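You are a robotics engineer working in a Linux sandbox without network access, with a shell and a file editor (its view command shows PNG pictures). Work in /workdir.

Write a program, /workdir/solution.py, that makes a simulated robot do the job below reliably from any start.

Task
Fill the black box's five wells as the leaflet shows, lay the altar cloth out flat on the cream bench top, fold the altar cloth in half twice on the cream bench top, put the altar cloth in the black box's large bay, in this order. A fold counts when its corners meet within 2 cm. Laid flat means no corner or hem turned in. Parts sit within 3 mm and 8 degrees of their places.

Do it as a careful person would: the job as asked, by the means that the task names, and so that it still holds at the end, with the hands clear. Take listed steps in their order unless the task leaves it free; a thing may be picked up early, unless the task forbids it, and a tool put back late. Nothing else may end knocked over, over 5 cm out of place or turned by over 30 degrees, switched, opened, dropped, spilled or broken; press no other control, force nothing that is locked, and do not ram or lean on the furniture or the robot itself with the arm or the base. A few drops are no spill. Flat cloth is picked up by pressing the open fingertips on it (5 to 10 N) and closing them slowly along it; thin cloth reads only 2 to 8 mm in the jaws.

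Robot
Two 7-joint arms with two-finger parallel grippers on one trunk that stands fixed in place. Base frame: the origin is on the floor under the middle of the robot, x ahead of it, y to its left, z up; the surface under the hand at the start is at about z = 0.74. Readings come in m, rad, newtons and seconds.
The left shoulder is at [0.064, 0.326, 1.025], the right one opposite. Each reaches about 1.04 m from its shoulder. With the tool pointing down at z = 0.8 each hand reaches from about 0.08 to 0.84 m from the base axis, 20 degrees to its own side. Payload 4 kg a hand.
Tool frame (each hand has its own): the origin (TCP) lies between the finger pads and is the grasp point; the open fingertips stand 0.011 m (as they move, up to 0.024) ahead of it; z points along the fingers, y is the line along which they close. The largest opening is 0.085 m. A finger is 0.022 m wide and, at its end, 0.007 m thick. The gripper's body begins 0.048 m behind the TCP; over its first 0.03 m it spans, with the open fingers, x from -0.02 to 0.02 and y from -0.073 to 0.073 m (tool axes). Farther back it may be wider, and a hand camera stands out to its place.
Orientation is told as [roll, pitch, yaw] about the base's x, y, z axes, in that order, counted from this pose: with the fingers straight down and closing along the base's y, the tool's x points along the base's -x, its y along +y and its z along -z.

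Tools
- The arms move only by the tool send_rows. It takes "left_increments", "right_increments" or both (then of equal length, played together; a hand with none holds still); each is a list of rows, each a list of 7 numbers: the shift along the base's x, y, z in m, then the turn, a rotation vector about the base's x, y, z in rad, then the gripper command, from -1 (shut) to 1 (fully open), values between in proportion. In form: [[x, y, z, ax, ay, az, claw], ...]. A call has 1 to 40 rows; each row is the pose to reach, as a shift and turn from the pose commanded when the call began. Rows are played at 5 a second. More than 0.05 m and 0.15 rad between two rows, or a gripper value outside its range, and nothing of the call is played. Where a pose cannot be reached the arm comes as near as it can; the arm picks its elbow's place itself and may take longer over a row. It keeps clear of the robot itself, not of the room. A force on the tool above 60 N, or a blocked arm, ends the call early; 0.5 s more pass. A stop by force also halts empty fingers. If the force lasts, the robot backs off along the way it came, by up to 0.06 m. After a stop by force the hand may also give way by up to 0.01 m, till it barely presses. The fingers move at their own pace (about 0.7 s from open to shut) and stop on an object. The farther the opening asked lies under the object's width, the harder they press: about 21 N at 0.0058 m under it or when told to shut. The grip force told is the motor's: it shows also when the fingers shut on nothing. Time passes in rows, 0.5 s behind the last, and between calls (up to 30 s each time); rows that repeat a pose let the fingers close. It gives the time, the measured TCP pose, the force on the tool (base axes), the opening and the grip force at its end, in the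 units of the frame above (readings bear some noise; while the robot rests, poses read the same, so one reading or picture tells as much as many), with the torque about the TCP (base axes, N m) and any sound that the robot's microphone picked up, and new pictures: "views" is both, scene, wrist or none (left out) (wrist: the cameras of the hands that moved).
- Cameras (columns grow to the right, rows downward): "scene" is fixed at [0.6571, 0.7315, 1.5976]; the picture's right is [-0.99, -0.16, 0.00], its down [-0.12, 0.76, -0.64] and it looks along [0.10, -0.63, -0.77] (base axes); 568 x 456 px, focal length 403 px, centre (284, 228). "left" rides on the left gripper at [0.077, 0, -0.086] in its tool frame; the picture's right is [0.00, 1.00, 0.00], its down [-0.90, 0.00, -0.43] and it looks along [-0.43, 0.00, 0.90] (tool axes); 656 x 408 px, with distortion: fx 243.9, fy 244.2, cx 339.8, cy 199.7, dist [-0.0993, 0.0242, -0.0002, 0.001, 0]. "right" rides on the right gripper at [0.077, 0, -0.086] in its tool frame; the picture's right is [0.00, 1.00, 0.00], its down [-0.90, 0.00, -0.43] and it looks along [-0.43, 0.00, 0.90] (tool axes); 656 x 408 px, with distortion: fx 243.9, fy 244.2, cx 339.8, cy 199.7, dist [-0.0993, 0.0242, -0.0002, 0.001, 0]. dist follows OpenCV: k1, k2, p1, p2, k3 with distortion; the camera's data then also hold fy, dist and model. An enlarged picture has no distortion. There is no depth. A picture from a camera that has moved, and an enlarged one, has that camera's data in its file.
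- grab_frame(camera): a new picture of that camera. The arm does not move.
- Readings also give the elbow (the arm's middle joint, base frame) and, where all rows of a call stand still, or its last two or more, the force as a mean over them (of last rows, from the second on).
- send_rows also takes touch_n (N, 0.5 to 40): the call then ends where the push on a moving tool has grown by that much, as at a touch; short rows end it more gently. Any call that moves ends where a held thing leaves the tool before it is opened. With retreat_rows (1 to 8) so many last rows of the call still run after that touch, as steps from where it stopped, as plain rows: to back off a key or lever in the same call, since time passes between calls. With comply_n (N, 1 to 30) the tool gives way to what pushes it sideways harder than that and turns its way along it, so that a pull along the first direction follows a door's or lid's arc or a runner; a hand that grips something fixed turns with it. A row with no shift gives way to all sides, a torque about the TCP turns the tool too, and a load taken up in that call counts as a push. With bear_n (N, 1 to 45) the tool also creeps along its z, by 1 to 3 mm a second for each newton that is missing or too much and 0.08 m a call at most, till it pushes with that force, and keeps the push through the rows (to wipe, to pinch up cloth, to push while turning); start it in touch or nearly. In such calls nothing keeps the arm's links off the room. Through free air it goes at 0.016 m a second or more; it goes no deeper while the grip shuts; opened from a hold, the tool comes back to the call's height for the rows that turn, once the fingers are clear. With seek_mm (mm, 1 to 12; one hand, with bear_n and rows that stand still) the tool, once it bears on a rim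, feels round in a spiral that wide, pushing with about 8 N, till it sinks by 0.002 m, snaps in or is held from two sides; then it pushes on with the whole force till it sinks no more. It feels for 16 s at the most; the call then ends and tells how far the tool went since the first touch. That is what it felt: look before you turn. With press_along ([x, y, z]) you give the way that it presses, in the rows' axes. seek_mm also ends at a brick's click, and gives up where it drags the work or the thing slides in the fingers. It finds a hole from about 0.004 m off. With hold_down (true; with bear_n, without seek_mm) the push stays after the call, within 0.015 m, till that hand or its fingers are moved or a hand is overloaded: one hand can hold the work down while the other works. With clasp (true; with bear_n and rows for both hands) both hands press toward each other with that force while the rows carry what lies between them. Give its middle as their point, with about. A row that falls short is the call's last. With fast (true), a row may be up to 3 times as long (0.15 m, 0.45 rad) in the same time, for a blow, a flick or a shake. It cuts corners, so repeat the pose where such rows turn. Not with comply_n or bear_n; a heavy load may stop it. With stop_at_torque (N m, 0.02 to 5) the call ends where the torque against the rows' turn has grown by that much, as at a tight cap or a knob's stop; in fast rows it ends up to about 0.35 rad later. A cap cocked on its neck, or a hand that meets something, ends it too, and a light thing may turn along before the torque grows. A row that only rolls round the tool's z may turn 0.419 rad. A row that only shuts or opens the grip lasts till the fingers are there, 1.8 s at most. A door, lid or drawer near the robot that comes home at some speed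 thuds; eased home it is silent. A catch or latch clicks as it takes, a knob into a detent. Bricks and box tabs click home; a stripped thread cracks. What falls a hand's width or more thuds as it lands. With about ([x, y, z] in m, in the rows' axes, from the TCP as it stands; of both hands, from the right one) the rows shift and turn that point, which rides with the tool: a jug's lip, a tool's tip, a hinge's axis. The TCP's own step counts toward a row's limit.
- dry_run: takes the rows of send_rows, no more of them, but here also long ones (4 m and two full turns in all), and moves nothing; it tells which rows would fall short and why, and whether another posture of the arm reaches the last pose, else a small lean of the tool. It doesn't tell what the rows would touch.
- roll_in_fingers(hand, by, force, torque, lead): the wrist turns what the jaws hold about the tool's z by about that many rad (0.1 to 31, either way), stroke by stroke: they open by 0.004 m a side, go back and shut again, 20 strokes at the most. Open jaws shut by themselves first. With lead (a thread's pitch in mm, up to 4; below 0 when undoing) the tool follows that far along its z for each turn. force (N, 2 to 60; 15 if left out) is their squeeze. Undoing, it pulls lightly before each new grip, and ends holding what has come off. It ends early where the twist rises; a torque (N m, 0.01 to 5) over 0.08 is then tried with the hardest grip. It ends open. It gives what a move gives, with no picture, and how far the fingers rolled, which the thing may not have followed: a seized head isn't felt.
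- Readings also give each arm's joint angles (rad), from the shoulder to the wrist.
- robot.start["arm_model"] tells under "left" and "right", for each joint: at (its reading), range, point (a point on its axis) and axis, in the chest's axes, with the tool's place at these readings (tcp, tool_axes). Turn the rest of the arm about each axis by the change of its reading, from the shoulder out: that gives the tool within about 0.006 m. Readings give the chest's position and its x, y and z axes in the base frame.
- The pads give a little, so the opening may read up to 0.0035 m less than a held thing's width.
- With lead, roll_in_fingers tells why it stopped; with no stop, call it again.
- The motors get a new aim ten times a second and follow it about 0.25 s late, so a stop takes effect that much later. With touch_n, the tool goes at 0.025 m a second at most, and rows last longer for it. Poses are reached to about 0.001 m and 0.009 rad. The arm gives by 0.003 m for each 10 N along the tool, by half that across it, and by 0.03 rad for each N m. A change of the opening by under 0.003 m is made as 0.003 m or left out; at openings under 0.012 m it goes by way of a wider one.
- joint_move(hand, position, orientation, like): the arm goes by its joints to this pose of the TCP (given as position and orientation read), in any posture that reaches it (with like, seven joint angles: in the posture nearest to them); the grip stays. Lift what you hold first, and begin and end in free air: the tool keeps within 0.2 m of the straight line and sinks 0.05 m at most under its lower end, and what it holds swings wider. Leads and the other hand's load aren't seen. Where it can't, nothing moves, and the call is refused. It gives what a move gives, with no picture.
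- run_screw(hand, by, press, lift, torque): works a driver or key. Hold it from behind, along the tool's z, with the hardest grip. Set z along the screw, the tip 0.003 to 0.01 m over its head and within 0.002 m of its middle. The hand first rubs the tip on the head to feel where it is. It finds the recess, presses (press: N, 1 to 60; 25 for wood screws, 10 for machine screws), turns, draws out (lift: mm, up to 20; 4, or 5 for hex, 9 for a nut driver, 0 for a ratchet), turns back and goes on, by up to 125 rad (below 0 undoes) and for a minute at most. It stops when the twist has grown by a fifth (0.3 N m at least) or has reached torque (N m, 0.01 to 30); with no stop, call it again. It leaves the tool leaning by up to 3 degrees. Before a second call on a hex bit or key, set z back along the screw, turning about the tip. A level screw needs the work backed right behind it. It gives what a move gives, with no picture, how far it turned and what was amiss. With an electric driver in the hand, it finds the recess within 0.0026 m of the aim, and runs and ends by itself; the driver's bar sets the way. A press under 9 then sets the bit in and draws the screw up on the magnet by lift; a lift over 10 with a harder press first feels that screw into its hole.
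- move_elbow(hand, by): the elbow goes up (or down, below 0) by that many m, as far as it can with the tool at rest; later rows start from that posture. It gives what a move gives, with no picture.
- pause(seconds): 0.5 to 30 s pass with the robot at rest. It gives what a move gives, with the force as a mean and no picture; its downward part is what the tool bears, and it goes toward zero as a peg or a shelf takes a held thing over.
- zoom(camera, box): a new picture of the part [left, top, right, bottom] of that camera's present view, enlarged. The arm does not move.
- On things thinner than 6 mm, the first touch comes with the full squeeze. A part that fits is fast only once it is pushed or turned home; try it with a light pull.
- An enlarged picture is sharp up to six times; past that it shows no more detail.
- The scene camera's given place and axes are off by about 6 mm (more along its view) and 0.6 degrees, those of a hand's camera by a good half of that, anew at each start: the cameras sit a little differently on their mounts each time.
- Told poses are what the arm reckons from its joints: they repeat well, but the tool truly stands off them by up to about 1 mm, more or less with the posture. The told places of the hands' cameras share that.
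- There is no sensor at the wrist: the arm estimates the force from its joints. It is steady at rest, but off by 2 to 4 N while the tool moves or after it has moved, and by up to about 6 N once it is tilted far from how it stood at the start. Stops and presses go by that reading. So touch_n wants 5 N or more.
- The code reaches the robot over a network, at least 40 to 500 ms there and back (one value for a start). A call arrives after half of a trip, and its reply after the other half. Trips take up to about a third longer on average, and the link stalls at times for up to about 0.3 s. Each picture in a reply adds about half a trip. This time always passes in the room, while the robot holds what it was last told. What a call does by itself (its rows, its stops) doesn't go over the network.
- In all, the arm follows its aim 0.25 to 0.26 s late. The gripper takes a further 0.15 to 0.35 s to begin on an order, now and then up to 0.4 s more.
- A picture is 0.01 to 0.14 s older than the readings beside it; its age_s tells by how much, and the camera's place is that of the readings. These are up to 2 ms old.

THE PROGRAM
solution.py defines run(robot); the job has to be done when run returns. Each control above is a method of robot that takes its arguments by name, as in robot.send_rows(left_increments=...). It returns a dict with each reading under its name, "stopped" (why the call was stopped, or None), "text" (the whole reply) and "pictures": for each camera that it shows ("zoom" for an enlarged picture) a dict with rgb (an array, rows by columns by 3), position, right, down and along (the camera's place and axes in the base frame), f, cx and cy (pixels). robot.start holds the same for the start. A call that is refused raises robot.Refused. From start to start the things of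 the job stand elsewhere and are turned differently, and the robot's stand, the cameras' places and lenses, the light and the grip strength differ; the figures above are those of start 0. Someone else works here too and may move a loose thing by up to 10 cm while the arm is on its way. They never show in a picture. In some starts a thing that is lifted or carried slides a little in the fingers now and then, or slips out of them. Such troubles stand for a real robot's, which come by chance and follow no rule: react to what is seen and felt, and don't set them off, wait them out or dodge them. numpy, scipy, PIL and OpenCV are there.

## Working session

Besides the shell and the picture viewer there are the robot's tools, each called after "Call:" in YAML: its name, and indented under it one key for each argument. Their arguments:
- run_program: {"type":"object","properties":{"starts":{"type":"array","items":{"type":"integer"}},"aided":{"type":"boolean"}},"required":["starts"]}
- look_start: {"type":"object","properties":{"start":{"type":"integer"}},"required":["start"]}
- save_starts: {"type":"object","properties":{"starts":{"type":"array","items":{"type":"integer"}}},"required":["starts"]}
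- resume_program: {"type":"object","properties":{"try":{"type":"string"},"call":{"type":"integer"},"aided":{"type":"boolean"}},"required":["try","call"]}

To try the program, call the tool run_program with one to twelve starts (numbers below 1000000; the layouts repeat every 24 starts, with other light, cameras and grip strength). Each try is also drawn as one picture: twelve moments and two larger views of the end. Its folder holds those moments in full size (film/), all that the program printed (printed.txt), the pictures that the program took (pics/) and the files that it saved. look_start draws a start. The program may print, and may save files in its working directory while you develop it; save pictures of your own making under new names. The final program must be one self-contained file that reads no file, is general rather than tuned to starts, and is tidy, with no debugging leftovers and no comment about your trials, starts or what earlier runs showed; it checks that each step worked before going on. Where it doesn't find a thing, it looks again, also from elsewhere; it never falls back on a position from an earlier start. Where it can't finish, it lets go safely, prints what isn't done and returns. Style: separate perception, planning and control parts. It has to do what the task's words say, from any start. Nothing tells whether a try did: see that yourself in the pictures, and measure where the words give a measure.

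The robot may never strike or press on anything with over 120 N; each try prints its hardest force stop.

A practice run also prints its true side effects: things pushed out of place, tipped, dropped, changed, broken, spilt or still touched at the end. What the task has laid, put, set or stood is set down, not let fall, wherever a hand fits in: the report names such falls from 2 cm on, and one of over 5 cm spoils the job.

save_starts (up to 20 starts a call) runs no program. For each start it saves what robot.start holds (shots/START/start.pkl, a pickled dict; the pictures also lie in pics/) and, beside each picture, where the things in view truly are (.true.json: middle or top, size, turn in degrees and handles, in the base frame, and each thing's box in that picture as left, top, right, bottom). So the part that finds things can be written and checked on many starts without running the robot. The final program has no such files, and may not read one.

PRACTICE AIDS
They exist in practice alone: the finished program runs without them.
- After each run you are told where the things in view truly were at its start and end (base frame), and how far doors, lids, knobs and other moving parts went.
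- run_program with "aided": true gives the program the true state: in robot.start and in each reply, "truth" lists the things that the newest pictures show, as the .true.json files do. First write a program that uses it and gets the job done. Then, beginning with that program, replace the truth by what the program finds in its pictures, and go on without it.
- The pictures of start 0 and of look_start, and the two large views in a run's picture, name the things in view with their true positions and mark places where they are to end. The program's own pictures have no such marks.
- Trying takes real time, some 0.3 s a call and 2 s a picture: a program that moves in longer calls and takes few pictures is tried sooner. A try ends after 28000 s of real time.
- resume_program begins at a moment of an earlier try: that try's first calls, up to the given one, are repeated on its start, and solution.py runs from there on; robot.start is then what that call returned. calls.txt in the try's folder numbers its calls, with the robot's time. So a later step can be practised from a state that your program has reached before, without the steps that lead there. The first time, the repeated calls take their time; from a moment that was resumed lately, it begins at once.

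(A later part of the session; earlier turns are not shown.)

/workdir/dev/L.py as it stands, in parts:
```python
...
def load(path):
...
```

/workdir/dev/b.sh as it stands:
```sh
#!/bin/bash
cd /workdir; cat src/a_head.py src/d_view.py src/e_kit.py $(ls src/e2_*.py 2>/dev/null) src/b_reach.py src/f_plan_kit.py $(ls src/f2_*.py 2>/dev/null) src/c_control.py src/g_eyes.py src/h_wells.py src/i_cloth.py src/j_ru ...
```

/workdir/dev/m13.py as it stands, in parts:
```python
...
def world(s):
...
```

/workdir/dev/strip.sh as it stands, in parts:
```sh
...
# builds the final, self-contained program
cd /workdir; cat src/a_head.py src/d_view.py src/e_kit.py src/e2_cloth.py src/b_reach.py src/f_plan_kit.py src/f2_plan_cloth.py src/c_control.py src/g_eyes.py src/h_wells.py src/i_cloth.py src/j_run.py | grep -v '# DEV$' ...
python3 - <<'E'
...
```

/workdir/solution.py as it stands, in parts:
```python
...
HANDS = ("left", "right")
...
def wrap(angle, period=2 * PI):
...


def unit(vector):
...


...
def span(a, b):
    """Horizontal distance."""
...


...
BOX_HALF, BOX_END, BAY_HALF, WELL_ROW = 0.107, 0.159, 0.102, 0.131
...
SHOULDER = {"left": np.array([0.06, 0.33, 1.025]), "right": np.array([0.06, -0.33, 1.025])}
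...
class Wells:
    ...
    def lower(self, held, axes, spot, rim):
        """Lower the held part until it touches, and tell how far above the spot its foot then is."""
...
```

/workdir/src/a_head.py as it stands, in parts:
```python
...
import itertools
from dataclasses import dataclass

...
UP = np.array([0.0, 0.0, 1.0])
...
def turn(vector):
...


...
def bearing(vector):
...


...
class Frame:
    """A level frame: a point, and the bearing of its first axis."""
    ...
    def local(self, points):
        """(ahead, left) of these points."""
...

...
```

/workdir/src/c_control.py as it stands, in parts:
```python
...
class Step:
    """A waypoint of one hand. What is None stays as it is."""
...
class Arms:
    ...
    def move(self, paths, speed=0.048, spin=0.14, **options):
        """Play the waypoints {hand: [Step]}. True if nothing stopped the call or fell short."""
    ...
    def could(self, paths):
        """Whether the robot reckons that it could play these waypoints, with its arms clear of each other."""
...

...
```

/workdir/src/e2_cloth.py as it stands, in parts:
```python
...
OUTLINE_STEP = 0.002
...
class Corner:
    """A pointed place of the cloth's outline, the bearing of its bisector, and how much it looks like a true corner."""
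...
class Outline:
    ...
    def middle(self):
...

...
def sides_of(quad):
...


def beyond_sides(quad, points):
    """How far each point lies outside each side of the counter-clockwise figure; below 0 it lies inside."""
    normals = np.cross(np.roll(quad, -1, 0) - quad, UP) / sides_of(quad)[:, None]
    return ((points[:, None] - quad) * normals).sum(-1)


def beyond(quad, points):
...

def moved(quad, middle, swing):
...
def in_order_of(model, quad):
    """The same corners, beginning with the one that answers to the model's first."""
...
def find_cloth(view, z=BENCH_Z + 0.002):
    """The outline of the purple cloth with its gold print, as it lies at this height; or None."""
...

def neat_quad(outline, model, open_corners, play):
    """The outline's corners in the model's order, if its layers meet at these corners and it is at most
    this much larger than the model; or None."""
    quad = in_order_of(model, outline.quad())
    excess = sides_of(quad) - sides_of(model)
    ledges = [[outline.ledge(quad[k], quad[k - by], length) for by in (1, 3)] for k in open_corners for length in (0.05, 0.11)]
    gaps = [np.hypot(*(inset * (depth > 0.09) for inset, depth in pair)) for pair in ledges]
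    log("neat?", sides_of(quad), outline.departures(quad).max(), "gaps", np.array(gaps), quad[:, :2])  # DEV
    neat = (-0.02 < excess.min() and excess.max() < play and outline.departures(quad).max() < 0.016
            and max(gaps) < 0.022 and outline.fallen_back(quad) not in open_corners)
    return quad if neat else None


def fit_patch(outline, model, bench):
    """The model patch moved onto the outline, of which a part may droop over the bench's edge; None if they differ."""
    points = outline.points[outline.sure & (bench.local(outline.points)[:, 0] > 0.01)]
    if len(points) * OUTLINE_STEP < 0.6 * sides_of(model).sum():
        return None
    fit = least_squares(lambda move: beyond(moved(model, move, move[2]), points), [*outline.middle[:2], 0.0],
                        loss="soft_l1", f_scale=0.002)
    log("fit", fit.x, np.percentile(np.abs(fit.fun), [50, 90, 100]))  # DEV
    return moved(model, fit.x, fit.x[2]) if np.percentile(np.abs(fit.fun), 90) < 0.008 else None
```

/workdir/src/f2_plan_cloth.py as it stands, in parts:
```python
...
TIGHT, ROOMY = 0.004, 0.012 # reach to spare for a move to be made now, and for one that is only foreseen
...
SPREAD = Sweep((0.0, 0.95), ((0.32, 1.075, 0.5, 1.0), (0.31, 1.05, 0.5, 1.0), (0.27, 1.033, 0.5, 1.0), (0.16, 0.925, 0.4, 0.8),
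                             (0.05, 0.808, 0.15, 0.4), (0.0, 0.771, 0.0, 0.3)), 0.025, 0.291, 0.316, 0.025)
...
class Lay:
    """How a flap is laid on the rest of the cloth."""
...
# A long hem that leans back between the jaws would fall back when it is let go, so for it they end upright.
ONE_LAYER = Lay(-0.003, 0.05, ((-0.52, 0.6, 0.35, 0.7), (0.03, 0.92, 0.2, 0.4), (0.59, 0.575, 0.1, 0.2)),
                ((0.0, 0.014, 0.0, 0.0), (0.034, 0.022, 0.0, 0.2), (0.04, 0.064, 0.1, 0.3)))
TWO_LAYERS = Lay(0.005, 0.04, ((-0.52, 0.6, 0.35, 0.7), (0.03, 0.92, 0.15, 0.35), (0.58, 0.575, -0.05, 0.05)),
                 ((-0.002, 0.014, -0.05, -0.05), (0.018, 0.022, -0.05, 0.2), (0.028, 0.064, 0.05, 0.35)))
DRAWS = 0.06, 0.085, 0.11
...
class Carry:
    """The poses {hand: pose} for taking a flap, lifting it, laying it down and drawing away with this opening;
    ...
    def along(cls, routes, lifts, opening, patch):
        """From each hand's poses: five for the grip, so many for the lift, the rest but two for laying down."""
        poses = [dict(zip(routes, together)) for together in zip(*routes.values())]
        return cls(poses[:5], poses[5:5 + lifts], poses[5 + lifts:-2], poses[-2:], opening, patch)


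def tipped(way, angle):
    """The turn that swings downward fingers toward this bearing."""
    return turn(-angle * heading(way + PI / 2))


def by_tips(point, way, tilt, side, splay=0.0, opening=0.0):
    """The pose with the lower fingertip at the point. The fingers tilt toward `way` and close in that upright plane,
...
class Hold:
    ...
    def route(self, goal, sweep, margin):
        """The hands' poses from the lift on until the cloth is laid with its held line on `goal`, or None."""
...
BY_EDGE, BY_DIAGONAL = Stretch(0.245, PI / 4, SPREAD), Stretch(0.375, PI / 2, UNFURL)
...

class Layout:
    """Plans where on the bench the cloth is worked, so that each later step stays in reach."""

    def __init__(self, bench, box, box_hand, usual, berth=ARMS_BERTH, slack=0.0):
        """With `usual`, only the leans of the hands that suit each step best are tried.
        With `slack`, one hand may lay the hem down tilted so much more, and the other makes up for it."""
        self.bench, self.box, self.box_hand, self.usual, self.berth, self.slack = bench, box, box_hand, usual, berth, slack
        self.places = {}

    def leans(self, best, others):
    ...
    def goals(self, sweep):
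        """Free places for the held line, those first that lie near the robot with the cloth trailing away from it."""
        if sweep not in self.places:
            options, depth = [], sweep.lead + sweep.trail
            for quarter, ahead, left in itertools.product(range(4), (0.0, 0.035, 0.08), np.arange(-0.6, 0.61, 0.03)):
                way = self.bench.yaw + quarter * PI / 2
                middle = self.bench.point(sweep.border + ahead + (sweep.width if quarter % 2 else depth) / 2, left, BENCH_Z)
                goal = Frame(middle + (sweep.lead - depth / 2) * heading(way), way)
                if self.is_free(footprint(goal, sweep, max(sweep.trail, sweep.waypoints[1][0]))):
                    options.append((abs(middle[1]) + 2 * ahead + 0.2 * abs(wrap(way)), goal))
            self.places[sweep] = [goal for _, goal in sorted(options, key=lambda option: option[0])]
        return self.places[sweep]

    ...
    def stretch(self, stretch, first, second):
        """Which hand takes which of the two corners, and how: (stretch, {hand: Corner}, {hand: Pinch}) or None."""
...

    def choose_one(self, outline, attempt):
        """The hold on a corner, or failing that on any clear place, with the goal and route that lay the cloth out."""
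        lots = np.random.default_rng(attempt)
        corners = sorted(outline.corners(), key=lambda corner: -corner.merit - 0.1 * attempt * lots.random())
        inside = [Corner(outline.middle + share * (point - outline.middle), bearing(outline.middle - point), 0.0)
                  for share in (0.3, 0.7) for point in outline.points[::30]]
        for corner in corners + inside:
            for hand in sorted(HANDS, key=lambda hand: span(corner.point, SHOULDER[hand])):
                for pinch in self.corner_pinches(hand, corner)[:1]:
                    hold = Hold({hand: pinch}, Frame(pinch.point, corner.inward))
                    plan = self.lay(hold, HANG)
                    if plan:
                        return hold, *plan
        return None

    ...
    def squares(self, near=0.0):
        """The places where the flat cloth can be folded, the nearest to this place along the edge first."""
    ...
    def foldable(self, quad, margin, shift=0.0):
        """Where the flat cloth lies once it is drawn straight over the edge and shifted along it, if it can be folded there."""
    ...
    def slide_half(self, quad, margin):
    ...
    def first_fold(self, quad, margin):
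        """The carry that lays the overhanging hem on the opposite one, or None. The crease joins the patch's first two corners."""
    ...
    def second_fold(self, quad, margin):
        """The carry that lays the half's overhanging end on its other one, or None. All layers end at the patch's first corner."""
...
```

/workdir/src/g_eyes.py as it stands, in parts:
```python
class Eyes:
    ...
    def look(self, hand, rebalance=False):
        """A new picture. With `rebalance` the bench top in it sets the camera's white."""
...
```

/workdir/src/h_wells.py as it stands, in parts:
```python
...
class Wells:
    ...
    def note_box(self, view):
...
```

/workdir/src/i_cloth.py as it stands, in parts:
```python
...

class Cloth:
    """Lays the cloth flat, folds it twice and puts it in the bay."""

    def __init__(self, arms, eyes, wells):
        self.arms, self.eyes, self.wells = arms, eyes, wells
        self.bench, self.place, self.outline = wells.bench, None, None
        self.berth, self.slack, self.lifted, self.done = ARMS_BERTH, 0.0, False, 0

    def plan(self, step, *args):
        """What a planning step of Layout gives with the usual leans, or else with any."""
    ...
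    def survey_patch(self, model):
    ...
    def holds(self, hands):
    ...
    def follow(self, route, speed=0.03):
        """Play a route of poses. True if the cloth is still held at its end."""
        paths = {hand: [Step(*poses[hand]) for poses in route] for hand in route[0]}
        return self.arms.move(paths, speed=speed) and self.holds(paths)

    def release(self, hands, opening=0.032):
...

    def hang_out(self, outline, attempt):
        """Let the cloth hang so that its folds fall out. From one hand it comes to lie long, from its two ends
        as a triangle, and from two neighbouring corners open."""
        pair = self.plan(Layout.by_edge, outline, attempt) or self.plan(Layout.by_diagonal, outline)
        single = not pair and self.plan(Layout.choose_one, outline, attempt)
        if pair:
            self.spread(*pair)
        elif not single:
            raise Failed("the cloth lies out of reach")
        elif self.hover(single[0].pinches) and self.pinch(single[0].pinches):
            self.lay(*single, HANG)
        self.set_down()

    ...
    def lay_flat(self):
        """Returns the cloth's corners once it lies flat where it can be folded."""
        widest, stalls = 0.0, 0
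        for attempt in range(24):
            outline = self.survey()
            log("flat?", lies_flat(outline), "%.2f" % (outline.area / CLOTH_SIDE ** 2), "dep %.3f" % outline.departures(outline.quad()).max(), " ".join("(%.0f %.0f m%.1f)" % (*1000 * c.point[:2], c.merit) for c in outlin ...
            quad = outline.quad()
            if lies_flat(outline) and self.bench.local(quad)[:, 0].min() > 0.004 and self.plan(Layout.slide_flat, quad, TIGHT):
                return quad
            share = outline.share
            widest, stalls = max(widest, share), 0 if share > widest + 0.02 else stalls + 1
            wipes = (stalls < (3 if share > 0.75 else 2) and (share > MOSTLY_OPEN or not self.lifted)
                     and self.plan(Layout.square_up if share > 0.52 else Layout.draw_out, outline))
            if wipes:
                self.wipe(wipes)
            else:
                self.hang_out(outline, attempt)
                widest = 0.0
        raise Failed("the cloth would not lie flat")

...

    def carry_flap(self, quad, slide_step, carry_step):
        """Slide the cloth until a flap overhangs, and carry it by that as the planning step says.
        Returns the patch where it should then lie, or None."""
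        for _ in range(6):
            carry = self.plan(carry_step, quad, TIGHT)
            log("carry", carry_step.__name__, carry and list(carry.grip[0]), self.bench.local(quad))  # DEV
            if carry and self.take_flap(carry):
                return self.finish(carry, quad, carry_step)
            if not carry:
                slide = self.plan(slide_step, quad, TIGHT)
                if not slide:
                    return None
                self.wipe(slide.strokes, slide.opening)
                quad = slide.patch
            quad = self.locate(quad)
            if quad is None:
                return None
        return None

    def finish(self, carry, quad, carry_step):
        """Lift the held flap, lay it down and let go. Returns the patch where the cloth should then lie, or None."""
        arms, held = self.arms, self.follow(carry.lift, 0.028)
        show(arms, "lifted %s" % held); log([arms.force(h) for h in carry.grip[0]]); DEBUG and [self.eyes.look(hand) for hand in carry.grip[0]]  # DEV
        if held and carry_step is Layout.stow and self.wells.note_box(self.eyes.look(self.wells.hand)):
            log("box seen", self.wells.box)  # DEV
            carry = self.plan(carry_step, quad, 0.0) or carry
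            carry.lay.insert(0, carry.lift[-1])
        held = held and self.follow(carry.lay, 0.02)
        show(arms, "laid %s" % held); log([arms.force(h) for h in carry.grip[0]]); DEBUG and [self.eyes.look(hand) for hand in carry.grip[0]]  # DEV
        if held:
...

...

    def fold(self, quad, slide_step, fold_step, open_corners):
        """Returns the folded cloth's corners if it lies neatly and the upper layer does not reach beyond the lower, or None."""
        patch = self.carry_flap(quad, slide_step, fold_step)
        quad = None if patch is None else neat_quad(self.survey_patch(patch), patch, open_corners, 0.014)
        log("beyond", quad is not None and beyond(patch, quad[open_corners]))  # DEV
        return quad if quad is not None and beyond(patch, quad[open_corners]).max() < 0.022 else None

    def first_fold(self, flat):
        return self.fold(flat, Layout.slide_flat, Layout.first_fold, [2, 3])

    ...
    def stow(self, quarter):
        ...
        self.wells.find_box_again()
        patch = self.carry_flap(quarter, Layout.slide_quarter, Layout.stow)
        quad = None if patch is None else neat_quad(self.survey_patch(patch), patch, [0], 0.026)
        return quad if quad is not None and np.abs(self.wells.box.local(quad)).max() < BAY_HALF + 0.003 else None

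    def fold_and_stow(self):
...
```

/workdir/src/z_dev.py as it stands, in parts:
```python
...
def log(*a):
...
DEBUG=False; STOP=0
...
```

```bash
cd /workdir; python3 - <<'E'
def sub(p,*pairs):
    s=open(p).read()
    for a,b in pairs:
        assert s.count(a)==1,(p,a,s.count(a)); s=s.replace(a,b)
    open(p,'w').write(s)
sub('src/e2_cloth.py',('''def fit_patch(outline, model, bench):
    """The model patch moved onto the outline, of which a part may droop over the bench's edge; None if they differ."""
    points = outline.points[outline.sure & (bench.local(outline.points)[:, 0] > 0.01)]
    if len(points) * OUTLINE_STEP < 0.6 * sides_of(model).sum():
        return None
    fit = least_squares(lambda move: beyond(moved(model, move, move[2]), points), [*outline.middle[:2], 0.0],
                        loss="soft_l1", f_scale=0.002)
    log("fit", fit.x, np.percentile(np.abs(fit.fun), [50, 90, 100]))  # DEV
    return moved(model, fit.x, fit.x[2]) if np.percentile(np.abs(fit.fun), 90) < 0.008 else None
''','''def fit_rim(model, points, middle, least_share):
    """The model patch moved from this middle until its rim runs through the points.
    None if it does not, or if they make up less than this share of it."""
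    if len(points) * OUTLINE_STEP < least_share * sides_of(model).sum():
        return None
    fit = least_squares(lambda move: beyond(moved(model, move, move[2]), points), [*middle[:2], 0.0],
                        loss="soft_l1", f_scale=0.002)
    log("fit", fit.x, np.percentile(np.abs(fit.fun), [50, 90, 100]))  # DEV
    return moved(model, fit.x, fit.x[2]) if np.percentile(np.abs(fit.fun), 90) < 0.008 else None


def fit_patch(outline, model, bench):
    """The model patch moved onto the outline, of which a part may droop over the bench's edge; None if they differ."""
    return fit_rim(model, outline.points[outline.sure & (bench.local(outline.points)[:, 0] > 0.01)], outline.middle, 0.6)


def fit_lower_layer(view, model):
    """The model patch moved onto its far side and a corner, which show beneath the lifted hem; or None."""
    outline, far = find_cloth(view), Frame(model[2:].mean(0), bearing(model[3] - model[0]))
    if not outline:
        return None
    used = outline.sure & (np.abs(beyond(model, outline.points)) < 0.025) & (far.local(outline.points)[:, 0] > -0.07)
    return fit_rim(model, outline.points[used], model.mean(0), 0.18)
'''))
sub('src/f2_plan_cloth.py',('''poses[-2:], opening, patch)
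''','''poses[-2:], opening, patch)

    def onto(self, patch):
        """The same carry, laid down on a patch that lies a little elsewhere."""
        swing = turn((bearing(patch[1] - patch[0]) - bearing(self.patch[1] - self.patch[0])) * UP)
        lay, leave = ([{hand: (patch[0] + swing @ (at - self.patch[0]), swing @ axes) for hand, (at, axes) in poses.items()}
                       for poses in route] for route in (self.lay, self.leave))
        return Carry(self.grip, self.lift, lay, leave, self.opening, patch)
'''),
('''ONE_LAYER = Lay(-0.003, 0.05, ((-0.52, 0.6, 0.35, 0.7), (0.03, 0.92, 0.2, 0.4), (0.59, 0.575, 0.1, 0.2)),
                ((0.0, 0.014, 0.0, 0.0), (0.034, 0.022, 0.0, 0.2), (0.04, 0.064, 0.1, 0.3)))
''','''ONE_LAYER = Lay(-0.003, 0.05, ((-0.52, 0.6, 0.35, 0.7), (0.03, 0.92, 0.2, 0.4), (0.58, 0.575, 0.1, 0.2)),
                ((-0.0015, 0.014, 0.0, 0.0), (0.0325, 0.022, 0.0, 0.2), (0.0385, 0.064, 0.1, 0.3)))
'''),
('''(0.58, 0.575, -0.05, 0.05)),
                 ((-0.002, 0.014, -0.05, -0.05), (0.018, 0.022, -0.05, 0.2), (0.028, 0.064, 0.05, 0.35)))''',
'''(0.6, 0.575, -0.05, 0.05)),
                 ((0.004, 0.014, -0.05, -0.05), (0.024, 0.022, -0.05, 0.2), (0.034, 0.064, 0.05, 0.35)))'''))
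sub('src/i_cloth.py',('''class Cloth:
''','''def steps_of(route):
    return {hand: [Step(*poses[hand]) for poses in route] for hand in route[0]}


class Cloth:
'''),
('''        paths = {hand: [Step(*poses[hand]) for poses in route] for hand in route[0]}
        return self.arms.move(paths, speed=speed) and self.holds(paths)
''','''        return self.arms.move(steps_of(route), speed=speed) and self.holds(route[0])
'''),
('''    def carry_flap(self, quad, slide_step, carry_step):
        """Slide the cloth until a flap overhangs, and carry it by that as the planning step says.
        Returns''','''    def carry_flap(self, quad, slide_step, carry_step, aim=None):
        """Slide the cloth until a flap overhangs, and carry it by that as the planning step says and `aim` amends.
        Returns'''),
('return self.finish(carry, quad, carry_step)','return self.finish(carry, quad, aim)'),
('''    def finish(self, carry, quad, carry_step):
''','''    def aim_at_hem(self, carry, _):
        """The carry amended to where the lower layer has come to lie, as far as the arms reach."""
        seen = fit_lower_layer(self.eyes.look(self.wells.hand), carry.patch)
        log("lower layer", seen is not None and (seen - carry.patch)[[3, 2], :2])  # DEV
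        amended = (carry.onto(carry.patch + share * (seen - carry.patch)) for share in (1.0, 0.6, 0.3) if seen is not None)
        return next((new for new in amended if self.arms.could(steps_of(new.lay + new.leave))), carry)

    def aim_at_box(self, carry, quad):
        """The carry amended to where the box stands now."""
        new = self.wells.note_box(self.eyes.look(self.wells.hand)) and self.plan(Layout.stow, quad, 0.0)
        log("box seen", self.wells.box, bool(new))  # DEV
        return replace(new, lay=new.lift[-1:] + new.lay) if new else carry

    def finish(self, carry, quad, aim):
'''),
('''        if held and carry_step is Layout.stow and self.wells.note_box(self.eyes.look(self.wells.hand)):
            log("box seen", self.wells.box)  # DEV
            carry = self.plan(carry_step, quad, 0.0) or carry
            carry.lay.insert(0, carry.lift[-1])
''','''        if held and aim:
            carry = aim(carry, quad)
'''),
('''    def fold(self, quad, slide_step, fold_step, open_corners):''','''    def fold(self, quad, slide_step, fold_step, open_corners, aim=None):'''),
('self.carry_flap(quad, slide_step, fold_step)','self.carry_flap(quad, slide_step, fold_step, aim)'),
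('Layout.first_fold, [2, 3])','Layout.first_fold, [2, 3], self.aim_at_hem)'),
('Layout.slide_quarter, Layout.stow)','Layout.slide_quarter, Layout.stow, self.aim_at_box)'))
sub('src/a_head.py',('import dataclass','import dataclass, replace'))
E
grep -n "replace" src/*.py | head; grep -n "def note_box" -A16 src/h_wells.py; cat dev/e63.py; cat dev/strip.sh
```

```text
src/a_head.py:4:from dataclasses import dataclass, replace
src/i_cloth.py:285:        return replace(new, lay=new.lift[-1:] + new.lay) if new else carry
src/z_dev.py:6:    line=' '.join(map(str,['[%5.1f]'%t,*[np.round(x,4).tolist() if isinstance(x,(np.ndarray,float)) else x for x in a]])).replace('np.float64','').replace('array','')
58:    def note_box(self, view):
59-        found = find_box(view, self.box)
60-        if found:
61-            self.box and span(self.box.origin, found[0].origin) > 0.002 and log("BOX MOVED", self.box, found[0])  # DEV
62-            self.box = found[0]
63-        return bool(found)
64-
65-    def find_box_again(self):
66-        """A new picture that shows the box."""
67-        for view in self.lookouts():
68-            if self.note_box(view):
69-                return view
70-        raise Failed("the box was not found")
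71-
72-    def sightings(self, view, part, near, allowed=0.0012):
73-        """The likely poses of the part on the bench's front half, the best first."""
74-        allowed += 0.7 * view.pixel_size(at_height(near, BENCH_Z + 0.04))
DEBUG=False; STOP=9; LOUD[0]=True
def run(robot):
    A,E,W,C=boot3(robot); CAP[0]=A.reading['time_s']+220
    q=C.lay_flat(); q=C.first_fold(q); q=C.second_fold(q); C.stow(q)
#!/bin/bash
# builds the final, self-contained program
cd /workdir; cat src/a_head.py src/d_view.py src/e_kit.py src/e2_cloth.py src/b_reach.py src/f_plan_kit.py src/f2_plan_cloth.py src/c_control.py src/g_eyes.py src/h_wells.py src/i_cloth.py src/j_run.py | grep -v '# DEV$' > solution.py
python3 - <<'E'
import re,ast
s=open('solution.py').read()
s=re.sub(r'\n{4,}','\n\n\n',s)
s=re.sub(r'([^\n])\n\n(# ={20,}\n# [A-Z])',r'\1\n\n\n\2',s)
open('solution.py','w').write(s); ast.parse(s)
E
python3 -m pyflakes solution.py 2>/dev/null; grep -n "log(\|show(\|DEBUG\|truth" solution.py; wc solution.py
```

```bash
cd /workdir; for f in $(grep -l AGAIN runs/*/log.txt); do echo "== $f"; sed -n '/AGAIN/,$p' $f | grep -v "flat?\|hang open\|laid open\|released" | cut -c1-150 | head -24; done 2>/dev/null | head -170
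```

```text
== runs/099_start1/log.txt
[422.3] AGAIN after 3
[425.8] survey open 0.27 top 0.766 (699 -318 15) (694 -324 15) (691 -334 5) (711 -319 19) 8 20 13 14 18 29
[443.4] eased [0.0014]
[447.7] stop stopped in row 17 (right hand): the held thing left the tool; the commanded pose is now the measured one []
[451.4] survey open 0.25 top 0.83 (643 -238 1) (775 -178 19) (697 -236 5) (696 -291 11) 146 54 76 98 138 55
[454.3] survey open 0.25 top 0.83 (643 -238 1) (775 -178 19) (697 -236 5) (696 -291 11) 146 54 76 98 138 55
[459.6] end open 0.25 top 0.83 (643 -238 1) (775 -178 19) (697 -236 5) (696 -291 11) 146 54 76 98 138 55
[459.6] cpu 7.5552 real 971.2139
== runs/099_start17/log.txt
[309.7] AGAIN after 2
[312.4] survey open 0.48 top 0.765 (566 172 4) (828 114 11) (830 105 1) (568 169 1) 268 272 5 14 266 270
[312.4] wipe {'left': ([0.579, 0.144], [0.699, 0.327])}
[324.0] wiped open 0.52 top 0.759 (710 358 4) (851 78 10) (844 71 1) (709 354 1) 314 317 5 13 311 314
[328.1] survey open 0.52 top 0.759 (711 357 4) (851 78 10) (844 71 1) (710 354 1) 312 315 4 13 310 313
[328.1] wipe {'right': ([0.729, 0.026], [0.702, -0.093])}
[338.4] wiped open 0.51 top 0.758 (696 236 4) (824 -44 10) (817 -50 1) (695 233 1) 308 311 4 13 306 308
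[342.2] survey open 0.52 top 0.758 (696 235 4) (822 -49 10) (816 -54 1) (695 232 1) 311 313 4 12 308 311
[342.2] wipe {'left': ([0.688, 0.208], [0.7, 0.33])}
[355.2] wiped open 0.51 top 0.758 (707 352 2) (831 62 10) (825 57 1) (709 351 1) 315 318 2 12 314 316
[359.8] survey open 0.51 top 0.758 (709 352 4) (831 63 10) (825 58 1) (711 351 1) 314 316 4 12 312 314
[379.6] eased [0.0023]
[396.9] survey open 0.37 top 0.779 (668 121 6) (692 -42 2) (768 -73 1) (636 120 1) 165 218 32 82 171 234
[416.2] eased [0.0035]
[438.5] survey open 0.4 top 0.785 (743 52 1) (632 213 13) (691 154 1) (680 -79 1) 196 114 145 84 296 233
[458.5] eased [0.0017]
[462.7] stop stopped in row 17 (right hand): the held thing left the tool; the commanded pose is now the measured one []
[468.1] survey open 0.18 top 0.824 (648 107 2) (685 190 1) (655 145 1) (669 148 41) 91 39 60 54 60 42
[470.9] survey open 0.18 top 0.824 (648 107 2) (685 190 1) (655 145 1) (669 148 41) 91 39 60 54 60 42
== runs/099_start22/log.txt
[258.8] AGAIN after 1
[260.8] survey open 0.97 top 0.747 (521 237 -21) (522 -73 -15) (826 -72 1) (822 237 1) 310 435 302 304 432 309
[273.7] eased [0.0]
[279.8] survey open 0.95 top 0.764 (531 254 1) (527 -60 -9) (836 -56 1) (814 250 1) 314 435 283 309 423 307
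[279.8] spread 0.375 {'right': ([0.807, -0.031], -0.26, (0.6)), 'left': ([0.554, 0.228], -0.83, (0.35))}
[292.7] eased [0.0024, 0.0027]
[296.1] stretched 0.3746 [([0.4, 1.2, 0.5]), ([0. , 0.7, 1.1])] [0.0027, 0.0024]
[296.1]  open 0.56 top 0.849 (517 242 92) (566 -10 1) (822 -41 87) (791 201 1) 272 416 292 272 308 259
[310.0] survey open 0.52 top 0.76 (809 375 10) (611 152 1) (812 -67 9) (618 148 4) 298 442 297 297 9 290
[310.0] spread 0.245 {'left': ([0.645, 0.152], 0.02, (0.35)), 'right': ([0.809, -0.035], 1.23, (0.6))}
[327.1] eased [0.0019, 0.0027]
[329.9] stretched 0.2443 [([ 1.9,  2.2, -0.3]), ([-2.8,  0.1, -0.2])] [0.0011, 0.0024]
[329.9]  open 0.46 top 0.869 (768 349 4) (625 140 74) (800 -56 129) (617 97 6) 263 425 294 268 81 268
[337.7] stop stopped in row 17 (left hand): the held thing left the tool; the commanded pose is now the measured one []
[344.9] survey open 0.91 top 0.766 (881 240 1) (574 237 1) (557 -52 26) (850 -75 1) 307 437 317 291 417 295
[344.9] wipe {'right': ([0.831, -0.05], [0.862, -0.052]), 'left': ([0.592, 0.216], [0.582, 0.229])}
[352.5] wiped open 1.0 top 0.746 (879 247 1) (562 246 1) (571 -70 1) (889 -72 1) 317 442 319 316 456 318
[356.4] survey open 1.0 top 0.747 (873 250 1) (562 248 1) (567 -66 3) (882 -66 1) 311 440 316 314 448 315
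[356.4] carry first_fold None [[0.0277, -0.0635], [0.3403, -0.0654], [0.3328, 0.2487], [0.0181, 0.2517]]
[356.4] wipe {'left': ([0.613, 0.231], [0.565, 0.222]), 'right': ([0.621, -0.044], [0.565, -0.057])}
[364.8] wiped open 1.0 top 0.746 (830 235 1) (521 237 -11) (517 -74 -12) (830 -82 1) 309 440 317 311 444 313
[367.9] survey open 1.0 top 0.747 (828 234 1) (522 237 -14) (517 -73 -14) (828 -82 1) 306 437 316 310 442 311
[367.9] fit [0.6693, 0.0794, 0.0071] [0.0005, 0.0014, 0.0025]
[367.9] carry first_fold ['left', 'right'] [[-0.0255, -0.0725], [0.2869, -0.0816], [0.2867, 0.2325], [-0.0278, 0.2429]]
== runs/101_start25/log.txt
[299.4] AGAIN after 1
[302.8] survey open 0.51 top 0.753 (756 236 4) (758 -78 4) (833 -79 1) (832 234 1) 314 324 76 75 321 313
[302.8] wipe {'left': ([0.81, 0.215], [0.703, 0.35])}
[317.4] wiped open 0.52 top 0.755 (652 330 4) (811 60 4) (877 97 1) (708 365 1) 313 324 66 76 322 317
[322.4] survey open 0.52 top 0.753 (650 332 4) (811 61 4) (877 98 1) (714 367 1) 315 326 73 76 321 315
[322.4] wipe {'right': ([0.751, 0.046], [0.701, -0.079])}
[334.7] wiped open 0.52 top 0.751 (638 217 4) (762 -71 4) (833 -41 1) (707 244 1) 314 323 74 77 320 312
[337.9] survey open 0.52 top 0.752 (638 217 4) (762 -72 4) (833 -42 1) (707 244 1) 314 324 74 77 321 313
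[358.5] eased [0.0027]
[376.4] survey open 0.32 top 0.784 (730 300 5) (676 24 5) (698 29 1) (621 218 1) 281 273 136 23 202 204
[392.9] eased [0.0027]
[414.3] survey open 0.57 top 0.777 (696 103 1) (700 341 12) (669 147 1) (747 -71 8) 238 52 181 197 415 232
[414.3] spread 0.375 {'right': ([0.74, -0.038], -0.85, (0.6)), 'left': ([0.712, 0.312], -1.36, (0.35))}
[434.7] eased [0.0024, 0.0031]
[440.2] stretched 0.3742 [([1.3, 0.3, 1.5]), ([-0.5, -1.1,  0.4])] [0.0027, 0.0024]
[440.2]  open 0.35 top 0.862 (711 113 3) (694 333 114) (670 156 10) (739 -56 75) 247 60 186 207 394 232
[455.2] survey open 0.47 top 0.775 (642 101 5) (815 325 30) (622 135 1) (813 -78 15) 284 40 248 272 403 286
[455.2] spread 0.245 {'left': ([0.658, 0.133], -0.06, (0.35)), 'right': ([0.817, -0.047], 1.23, (0.6))}
[475.7] eased [0.0024, 0.0037]
== runs/107_start1/log.txt
[333.7] AGAIN after 2
[337.0] survey open 0.26 top 0.779 (826 -20 2) (831 -21 2) (816 -24 8) (829 -17 1) 5 12 4 16 5 16
[337.0] wipe {'left': ([0.704, 0.121], [0.705, 0.329])}
[351.0] wiped open 0.27 top 0.769 (750 151 2) (753 147 2) (738 150 8) (754 151 1) 5 13 4 16 4 17
[355.7] survey open 0.28 top 0.764 (750 153 2) (754 149 2) (738 152 8) (754 153 1) 6 13 4 17 4 17
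[359.4] survey open 0.28 top 0.764 (750 153 2) (754 149 2) (738 152 8) (754 153 1) 6 13 4 17 4 17
[359.4] wipe {'right': ([0.744, 0.176], [0.701, -0.017])}
[372.2] wiped open 0.28 top 0.764 (694 -38 1) (694 -45 3) (681 -35 5) (697 -39 0) 7 14 3 17 7 17
[375.2] survey open 0.28 top 0.764 (691 -39 2) (693 -45 2) (679 -37 7) (695 -40 1) 6 13 4 17 5 17
[395.5] eased [0.0025]
[413.6] survey open 0.26 top 0.788 (617 117 1) (751 164 1) (742 157 10) (699 134 1) 142 132 84 15 60 50
[417.7] survey open 0.26 top 0.788 (617 117 1) (751 164 1) (742 157 10) (699 134 1) 142 132 84 15 60 50
[433.7] eased [0.0022]
[450.9] survey open 0.38 top 0.766 (681 -85 2) (766 178 1) (733 272 1) (696 150 1) 276 361 235 100 75 127
[450.9] spread 0.375 {'right': ([0.694, -0.054], 1.5, (0.35)), 'left': ([0.7, 0.248], -2.02, (0.35))}
[474.3] eased [0.0029, 0.0065]
[479.1] stretched 0.3733 [([-0.1, -2.6,  0.2]), ([0.3, 3.2, 1.1])] [0.0029, 0.0029]
[479.1]  open 0.18 top 0.859 (683 -123 84) (699 123 1) (719 303 105) (680 170 1) 260 428 305 209 51 173
== runs/107_start14/log.txt
[297.7] AGAIN after 1
[300.4] survey open 0.48 top 0.76 (647 482 4) (665 168 8) (716 166 1) (724 478 1) 315 323 77 52 316 312
[300.4] wipe {'left': ([0.6, 0.184], [0.695, 0.055])}
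[310.9] wiped open 0.49 top 0.759 (580 332 4) (747 67 7) (797 91 1) (649 368 1) 313 324 78 56 317 314
[315.6] survey open 0.49 top 0.759 (580 332 4) (748 66 4) (797 91 1) (649 368 1) 315 324 78 55 318 314
[315.6] wipe {'left': ([0.641, 0.341], [0.696, 0.47])}
[325.9] wiped open 0.49 top 0.759 (639 474 4) (739 176 5) (792 187 1) (715 492 1) 314 325 78 54 317 315
[330.5] survey open 0.49 top 0.759 (639 473 4) (739 176 5) (792 187 1) (714 492 1) 313 324 77 54 317 315
[343.9] eased [0.0025]
[360.7] survey open 0.35 top 0.795 (735 278 18) (745 56 38) (638 64 1) (727 283 1) 223 236 19 113 231 236
[378.3] eased [0.0036]
[393.3] survey open 0.39 top 0.78 (690 423 15) (751 267 1) (662 206 1) (697 437 1) 168 219 21 108 178 234
[406.9] eased [0.0032]
[424.8] survey open 0.2 top 0.801 (609 155 11) (687 156 1) (692 -36 5) (717 131 21) 79 208 111 192 44 170
[426.8] survey open 0.2 top 0.801 (609 155 11) (687 156 1) (692 -36 5) (717 131 21) 79 208 111 192 44 170
[439.9] eased [0.0036]
[461.6] survey open 0.38 top 0.791 (699 -40 8) (738 254 1) (749 387 1) (673 170 1) 297 430 212 133 106 230
[461.6] spread 0.375 {'right': ([0.705, -0.004], 1.47, (0.35)), 'left': ([0.75, 0.351], -1.61, (0.35))}
[479.2] eased [0.0032, 0.0029]
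== runs/107_start16/log.txt
[322.2] AGAIN after 1
[324.9] survey open 0.49 top 0.76 (716 -184 4) (503 -415 4) (545 -456 1) (771 -247 1) 314 321 84 59 316 308
[324.9] wipe {'right': ([0.742, -0.247], [0.838, -0.143])}
[335.3] wiped open 0.49 top 0.76 (805 -95 5) (648 -368 4) (697 -400 1) (871 -138 8) 315 324 79 59 320 315
[339.7] survey open 0.49 top 0.76 (805 -95 4) (648 -368 4) (697 -400 1) (872 -140 1) 315 324 81 59 320 313
[339.7] wipe {'right': ([0.607, -0.326], [0.548, -0.438])}
[350.7] wiped open 0.49 top 0.758 (679 -166 4) (598 -472 4) (655 -488 1) (755 -195 1) 317 323 81 59 318 310
[354.2] survey open 0.49 top 0.758 (678 -167 4) (596 -473 4) (653 -490 1) (754 -196 1) 317 324 81 60 319 311
[371.4] eased [0.002]
[390.8] survey open 0.44 top 0.776 (656 -264 4) (878 -58 10) (893 -70 1) (817 -263 1) 303 306 161 21 214 207
[404.1] eased [0.0036]
[424.8] survey open 0.34 top 0.779 (753 -257 7) (852 -72 24) (922 -27 1) (749 -256 1) 211 285 7 86 212 287
[442.6] eased [0.0023]
[458.7] survey open 0.38 top 0.782 (645 -252 3) (842 -74 22) (862 -24 7) (832 -216 1) 266 315 190 56 144 194
[475.9] eased [0.0029]
== runs/107_start3/log.txt
[338.5] AGAIN after 2
[341.6] survey open 0.25 top 0.777 (832 6 4) (833 -3 1) (833 6 12) (827 2 1) 10 8 7 14 8 13
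[341.6] wipe {'left': ([0.709, 0.143], [0.704, 0.351])}
[353.5] wiped open 0.27 top 0.765 (752 176 3) (748 167 1) (752 173 9) (745 175 1) 10 7 7 11 9 11
[357.9] survey open 0.27 top 0.761 (752 177 3) (747 168 1) (752 174 9) (745 176 1) 10 7 7 11 8 11
[360.2] survey open 0.27 top 0.761 (752 177 3) (747 168 1) (752 174 9) (745 176 1) 10 7 7 11 8 11
[360.2] wipe {'right': ([0.742, 0.196], [0.702, 0.004])}
[370.4] wiped open 0.27 top 0.759 (698 -18 1) (690 -27 4) (697 -21 5) (691 -17 1) 12 5 7 9 10 8
[373.8] survey open 0.27 top 0.759 (696 -19 3) (690 -27 1) (694 -23 10) (690 -18 1) 10 8 6 11 9 11
[393.0] eased [0.0023]
[410.3] survey open 0.24 top 0.784 (700 138 1) (790 184 1) (754 209 23) (695 135 2) 101 92 6 49 107 97
[414.0] survey open 0.24 top 0.784 (700 138 1) (790 184 1) (754 209 23) (695 135 2) 101 92 6 49 107 97
[432.8] eased [0.0039]
[449.7] survey open 0.37 top 0.782 (644 42 4) (728 295 1) (650 155 17) (711 32 2) 267 114 68 161 264 138
[467.4] eased [0.0031]
== runs/107_start40/log.txt
[240.1] AGAIN after 1
[242.1] survey open 0.49 top 0.781 (738 -165 41) (550 -397 5) (547 -441 1) (788 -243 1) 301 338 101 44 284 312
[242.1] wipe {'right': ([0.731, -0.177], [0.855, -0.127])}
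[251.5] wiped open 0.5 top 0.773 (874 -122 10) (652 -322 5) (643 -368 1) (910 -197 1) 299 338 84 47 287 317
[254.9] survey open 0.51 top 0.766 (866 -110 12) (653 -324 5) (643 -368 1) (910 -196 1) 302 341 97 45 287 318
[254.9] wipe {'right': ([0.65, -0.339], [0.565, -0.421])}
[263.4] wiped open 0.52 top 0.76 (792 -178 2) (575 -395 4) (565 -443 1) (839 -283 1) 307 349 115 49 287 317
[267.0] survey open 0.52 top 0.76 (792 -179 2) (574 -395 4) (564 -443 1) (838 -284 1) 307 349 115 49 286 317
[281.2] eased [0.0]
[288.2] survey open 0.52 top 0.759 (791 -189 2) (557 -388 4) (545 -437 1) (829 -301 1) 307 349 118 51 286 315
[288.2] wipe {'right': ([0.554, -0.408], [0.485, -0.499])}
[296.4] wiped open 0.52 top 0.76 (716 -257 2) (495 -474 4) (485 -524 1) (762 -366 1) 310 353 118 51 288 319
[300.0] survey open 0.53 top 0.76 (715 -258 2) (495 -474 4) (486 -524 1) (761 -367 1) 308 351 118 51 287 317
[300.0] wipe {'right': ([0.732, -0.359], [0.797, -0.19])}
[311.0] wiped open 0.53 top 0.76 (727 -130 2) (674 -432 4) (697 -479 1) (828 -189 1) 307 350 117 52 288 318
[314.4] survey open 0.53 top 0.76 (727 -129 2) (674 -432 4) (696 -479 1) (827 -189 1) 308 351 117 52 287 318
[331.1] eased [0.0024]
[347.4] survey open 0.37 top 0.79 (916 -66 1) (748 -213 1) (822 -224 4) (994 -5 1) 223 184 99 75 322 278
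[363.0] eased [0.0032]
[378.7] survey open 0.38 top 0.787 (832 -69 3) (708 -303 1) (848 -250 1) (843 -54 1) 265 182 19 150 283 196
[395.5] eased [0.0028]
[412.9] survey open 0.37 top 0.782 (849 -179 1) (783 -171 1) (906 -83 1) (985 -41 1) 66 112 194 151 240 89
[429.0] eased [0.0028]
[443.7] survey open 0.37 top 0.794 (858 -153 1) (703 -294 1) (868 -148 1) (894 -38 5) 210 11 121 220 319 113
```

```bash
cd /workdir; python3 - <<'E'
def sub(p,*pairs):
    s=open(p).read()
    for a,b in pairs:
        assert s.count(a)==1,(p,a,s.count(a)); s=s.replace(a,b)
    open(p,'w').write(s)
sub('src/f2_plan_cloth.py',('''    def choose_one(self, outline, attempt):
        """The hold on a corner, or failing that on any clear place, with the goal and route that lay the cloth out."""
        lots = np.random.default_rng(attempt)
        corners = sorted(outline.corners(), key=lambda corner: -corner.merit - 0.1 * attempt * lots.random())
        inside = [Corner(outline.middle + share * (point - outline.middle), bearing(outline.middle - point), 0.0)
                  for share in (0.3, 0.7) for point in outline.points[::30]]
        for corner in corners + inside:
''','''    def by_corner(self, corners):
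        """The hold on the first of these corners that a hand can take, with the goal and route that lay the cloth out."""
        for corner in corners:
'''),
('''class Layout:
''','''def handholds(outline, attempt):
    """The outline's corners, the most promising first, and after them places within it."""
    lots = np.random.default_rng(attempt)
    corners = sorted(outline.corners(), key=lambda corner: -corner.merit - 0.1 * attempt * lots.random())
    return corners + [Corner(outline.middle + share * (point - outline.middle), bearing(outline.middle - point), 0.0)
                      for share in (0.3, 0.7) for point in outline.points[::30]]


class Layout:
'''),
('''                    options.append((abs(middle[1]) + 2 * ahead + 0.2 * abs(wrap(way)), goal))
''','''                    options.append((max(span(middle, SHOULDER[hand]) for hand in HANDS) + 0.1 * abs(wrap(way)), goal))
'''),
("those first that lie near the robot with","those first that lie near both arms with"))
sub('src/e2_cloth.py',('''def beyond_sides(''','''def corner_of(quad, k):
    return Corner(quad[k], bearing(unit(quad[k - 1] - quad[k]) + unit(quad[k - 3] - quad[k])), 1.0)


def beyond_sides('''))
sub('src/i_cloth.py',('''    def hang_out(self, outline, attempt):
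        """Let the cloth hang so that its folds fall out. From one hand it comes to lie long, from its two ends
        as a triangle, and from two neighbouring corners open."""
        pair = self.plan(Layout.by_edge, outline, attempt) or self.plan(Layout.by_diagonal, outline)
        single = not pair and self.plan(Layout.choose_one, outline, attempt)
''','''    def hang_out(self, pair, corners):
        """Let the cloth hang so that its folds fall out: from the planned pair of corners, or else from one of these.
        From one it comes to lie long, from its two ends as a triangle, and from two neighbouring corners open."""
        single = not pair and self.plan(Layout.by_corner, corners)
'''),
('''                self.hang_out(outline, attempt)
''','''                pair = self.plan(Layout.by_edge, outline, attempt) or self.plan(Layout.by_diagonal, outline)
                self.hang_out(pair, handholds(outline, attempt))
'''),
('''        """Returns the folded cloth's corners if it lies neatly and the upper layer does not reach beyond the lower, or None."""
        patch = self.carry_flap(quad, slide_step, fold_step, aim)
        quad = None if patch is None else neat_quad(self.survey_patch(patch), patch, open_corners, 0.014)
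        log("beyond", quad is not None and beyond(patch, quad[open_corners]))  # DEV
        return quad if quad is not None and beyond(patch, quad[open_corners]).max() < 0.022 else None
''','''        """Returns the folded cloth's corners if it lies neatly and the upper layer does not reach beyond the lower.
        Otherwise the fold is taken up again by the upper layer's corners, and None is returned."""
        patch = self.carry_flap(quad, slide_step, fold_step, aim)
        if patch is None:
            return None
        outline = self.survey_patch(patch)
        quad = in_order_of(patch, outline.quad())
        log("beyond", beyond(patch, quad[open_corners]))  # DEV
        if FORCE and FORCE[0] == self.done: FORCE.pop(); patch = patch + 0.05  # DEV
        if lies_neatly(outline, quad, patch, open_corners, 0.014) and beyond(patch, quad[open_corners]).max() < 0.024:
            return quad
        corners = [corner_of(quad, k) for k in open_corners]
        self.hang_out(len(corners) == 2 and self.plan(Layout.stretch, BY_EDGE, *corners), corners + handholds(outline, 0))
        return None
'''),
('''        quad = None if patch is None else neat_quad(self.survey_patch(patch), patch, [0], 0.026)
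        return quad if quad is not None and np.abs(self.wells.box.local(quad)).max() < BAY_HALF + 0.003 else None
''','''        if patch is None:
            return None
        outline = self.survey_patch(patch)
        quad = in_order_of(patch, outline.quad())
        inside = np.abs(self.wells.box.local(quad)).max() < BAY_HALF + 0.003
        return quad if inside and lies_neatly(outline, quad, patch, [0], 0.026) else None
'''))
sub('src/e2_cloth.py',('''def neat_quad(outline, model, open_corners, play):
    """The outline's corners in the model's order, if its layers meet at these corners and it is at most
    this much larger than the model; or None."""
    quad = in_order_of(model, outline.quad())
''','''def lies_neatly(outline, quad, model, open_corners, play):
    """Whether the layers meet at these corners of the outline's figure, and it is at most this much larger than the model."""
'''),('''    neat = (-0.02''','''    return (-0.02'''),('''not in open_corners)
    return quad if neat else None
''','''not in open_corners)
'''))
open('src/z_dev.py','a').write('FORCE=[]\n')
E
cat > dev/e68.py <<'E'
CAP[0]=640; DEBUG=False; STOP=9
_run=run
def run(robot):
    FORCE.append(1+int(round(robot.start['left_position'][0]*1e4))%2); log('FORCE',FORCE)
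    _run(robot)
E
dev/b.sh e68; python3 -m pyflakes solution.py | head; python3 - <<'E'
import pickle,glob
for s in range(24):
    try: r=pickle.load(open(f'/workdir/shots/{s}/start.pkl','rb')); print(s,1+int(round(r['left_position'][0]*1e4))%2,end='; ')
    except Exception as e: print(s,'?',end='; ')
E
cat > dev/m43.py <<'E'
from m13 import *
for s in map(int,sys.argv[1:]):
    bench,box,c=world(s); L=Layout(bench,box,'right',False,0.04,0.55*(s==16)); sq=next(L.squares(0.1)); t=time.process_time()
    over=L.foldable(sq,TIGHT)[0]; half=L.first_fold(over,TIGHT).patch
    cs=[corner_of(half,k) for k in (2,3)]; pair=L.stretch(BY_EDGE,*cs); out='%2d half '%s
    if pair:
        hold=BY_EDGE.hold(pair[2],pair[1],0.245); goal,_=L.lay(hold,SPREAD); out+='pair %s goal %s way %.1f'%(list(pair[1]),bench.local(goal.origin).round(2),wrap(goal.yaw-bench.yaw))
    else: out+='single %s'%bool(L.by_corner(cs))
    sl=L.slide_half(half,TIGHT); q=L.second_fold(sl.patch,TIGHT).patch; r=L.by_corner([corner_of(q,0)])
    print(out,'| quarter',r and (list(r[0].pinches),bench.local(r[1].origin).round(2),round(wrap(r[1].yaw-bench.yaw),1)),'%.1f s'%(time.process_time()-t))
E
cd dev; echo; python3 m43.py 0 1 3 6 14 16 22
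```

```text
0 1; 1 1; 2 2; 3 1; 4 1; 5 2; 6 1; 7 1; 8 1; 9 2; 10 2; 11 2; 12 1; 13 1; 14 1; 15 1; 16 2; 17 1; 18 2; 19 1; 20 1; 21 1; 22 2; 23 2; 
 0 half pair ['right', 'left'] goal [0.35 0.03] way -3.1 | quarter (['left'], array([ 0.16, -0.12]), np.float64(1.6)) 1.1 s
 1 half single True | quarter (['left'], array([ 0.16, -0.06]), np.float64(1.6)) 1.0 s
 3 half single True | quarter (['left'], array([ 0.16, -0.15]), np.float64(1.6)) 1.6 s
 6 half single True | quarter (['left'], array([ 0.16, -0.06]), np.float64(1.6)) 1.9 s
14 half single True | quarter (['left'], array([0.16, 0.  ]), np.float64(1.6)) 1.1 s
16 half single True | quarter (['right'], array([0.16, 0.09]), np.float64(1.6)) 0.3 s
22 half single True | quarter (['left'], array([ 0.16, -0.03]), np.float64(1.6)) 1.3 s
python3.13: No module named pyflakes
```

```bash
cd /workdir; python3 - <<'E'
def sub(p,*pairs):
    s=open(p).read()
    for a,b in pairs:
        assert s.count(a)==1,(p,a,s.count(a)); s=s.replace(a,b)
    open(p,'w').write(s)
sub('src/i_cloth.py',('''        corners = [corner_of(quad, k) for k in open_corners]
        self.hang_out(len(corners) == 2 and self.plan(Layout.stretch, BY_EDGE, *corners), corners + handholds(outline, 0))
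''','''        self.hang_out(None, [corner_of(quad, k) for k in open_corners] + handholds(outline, 0))
'''),("taken up again by the upper layer's corners","taken up again by a corner of the upper layer"))
E
dev/b.sh e68
```

```text
(no output)
```

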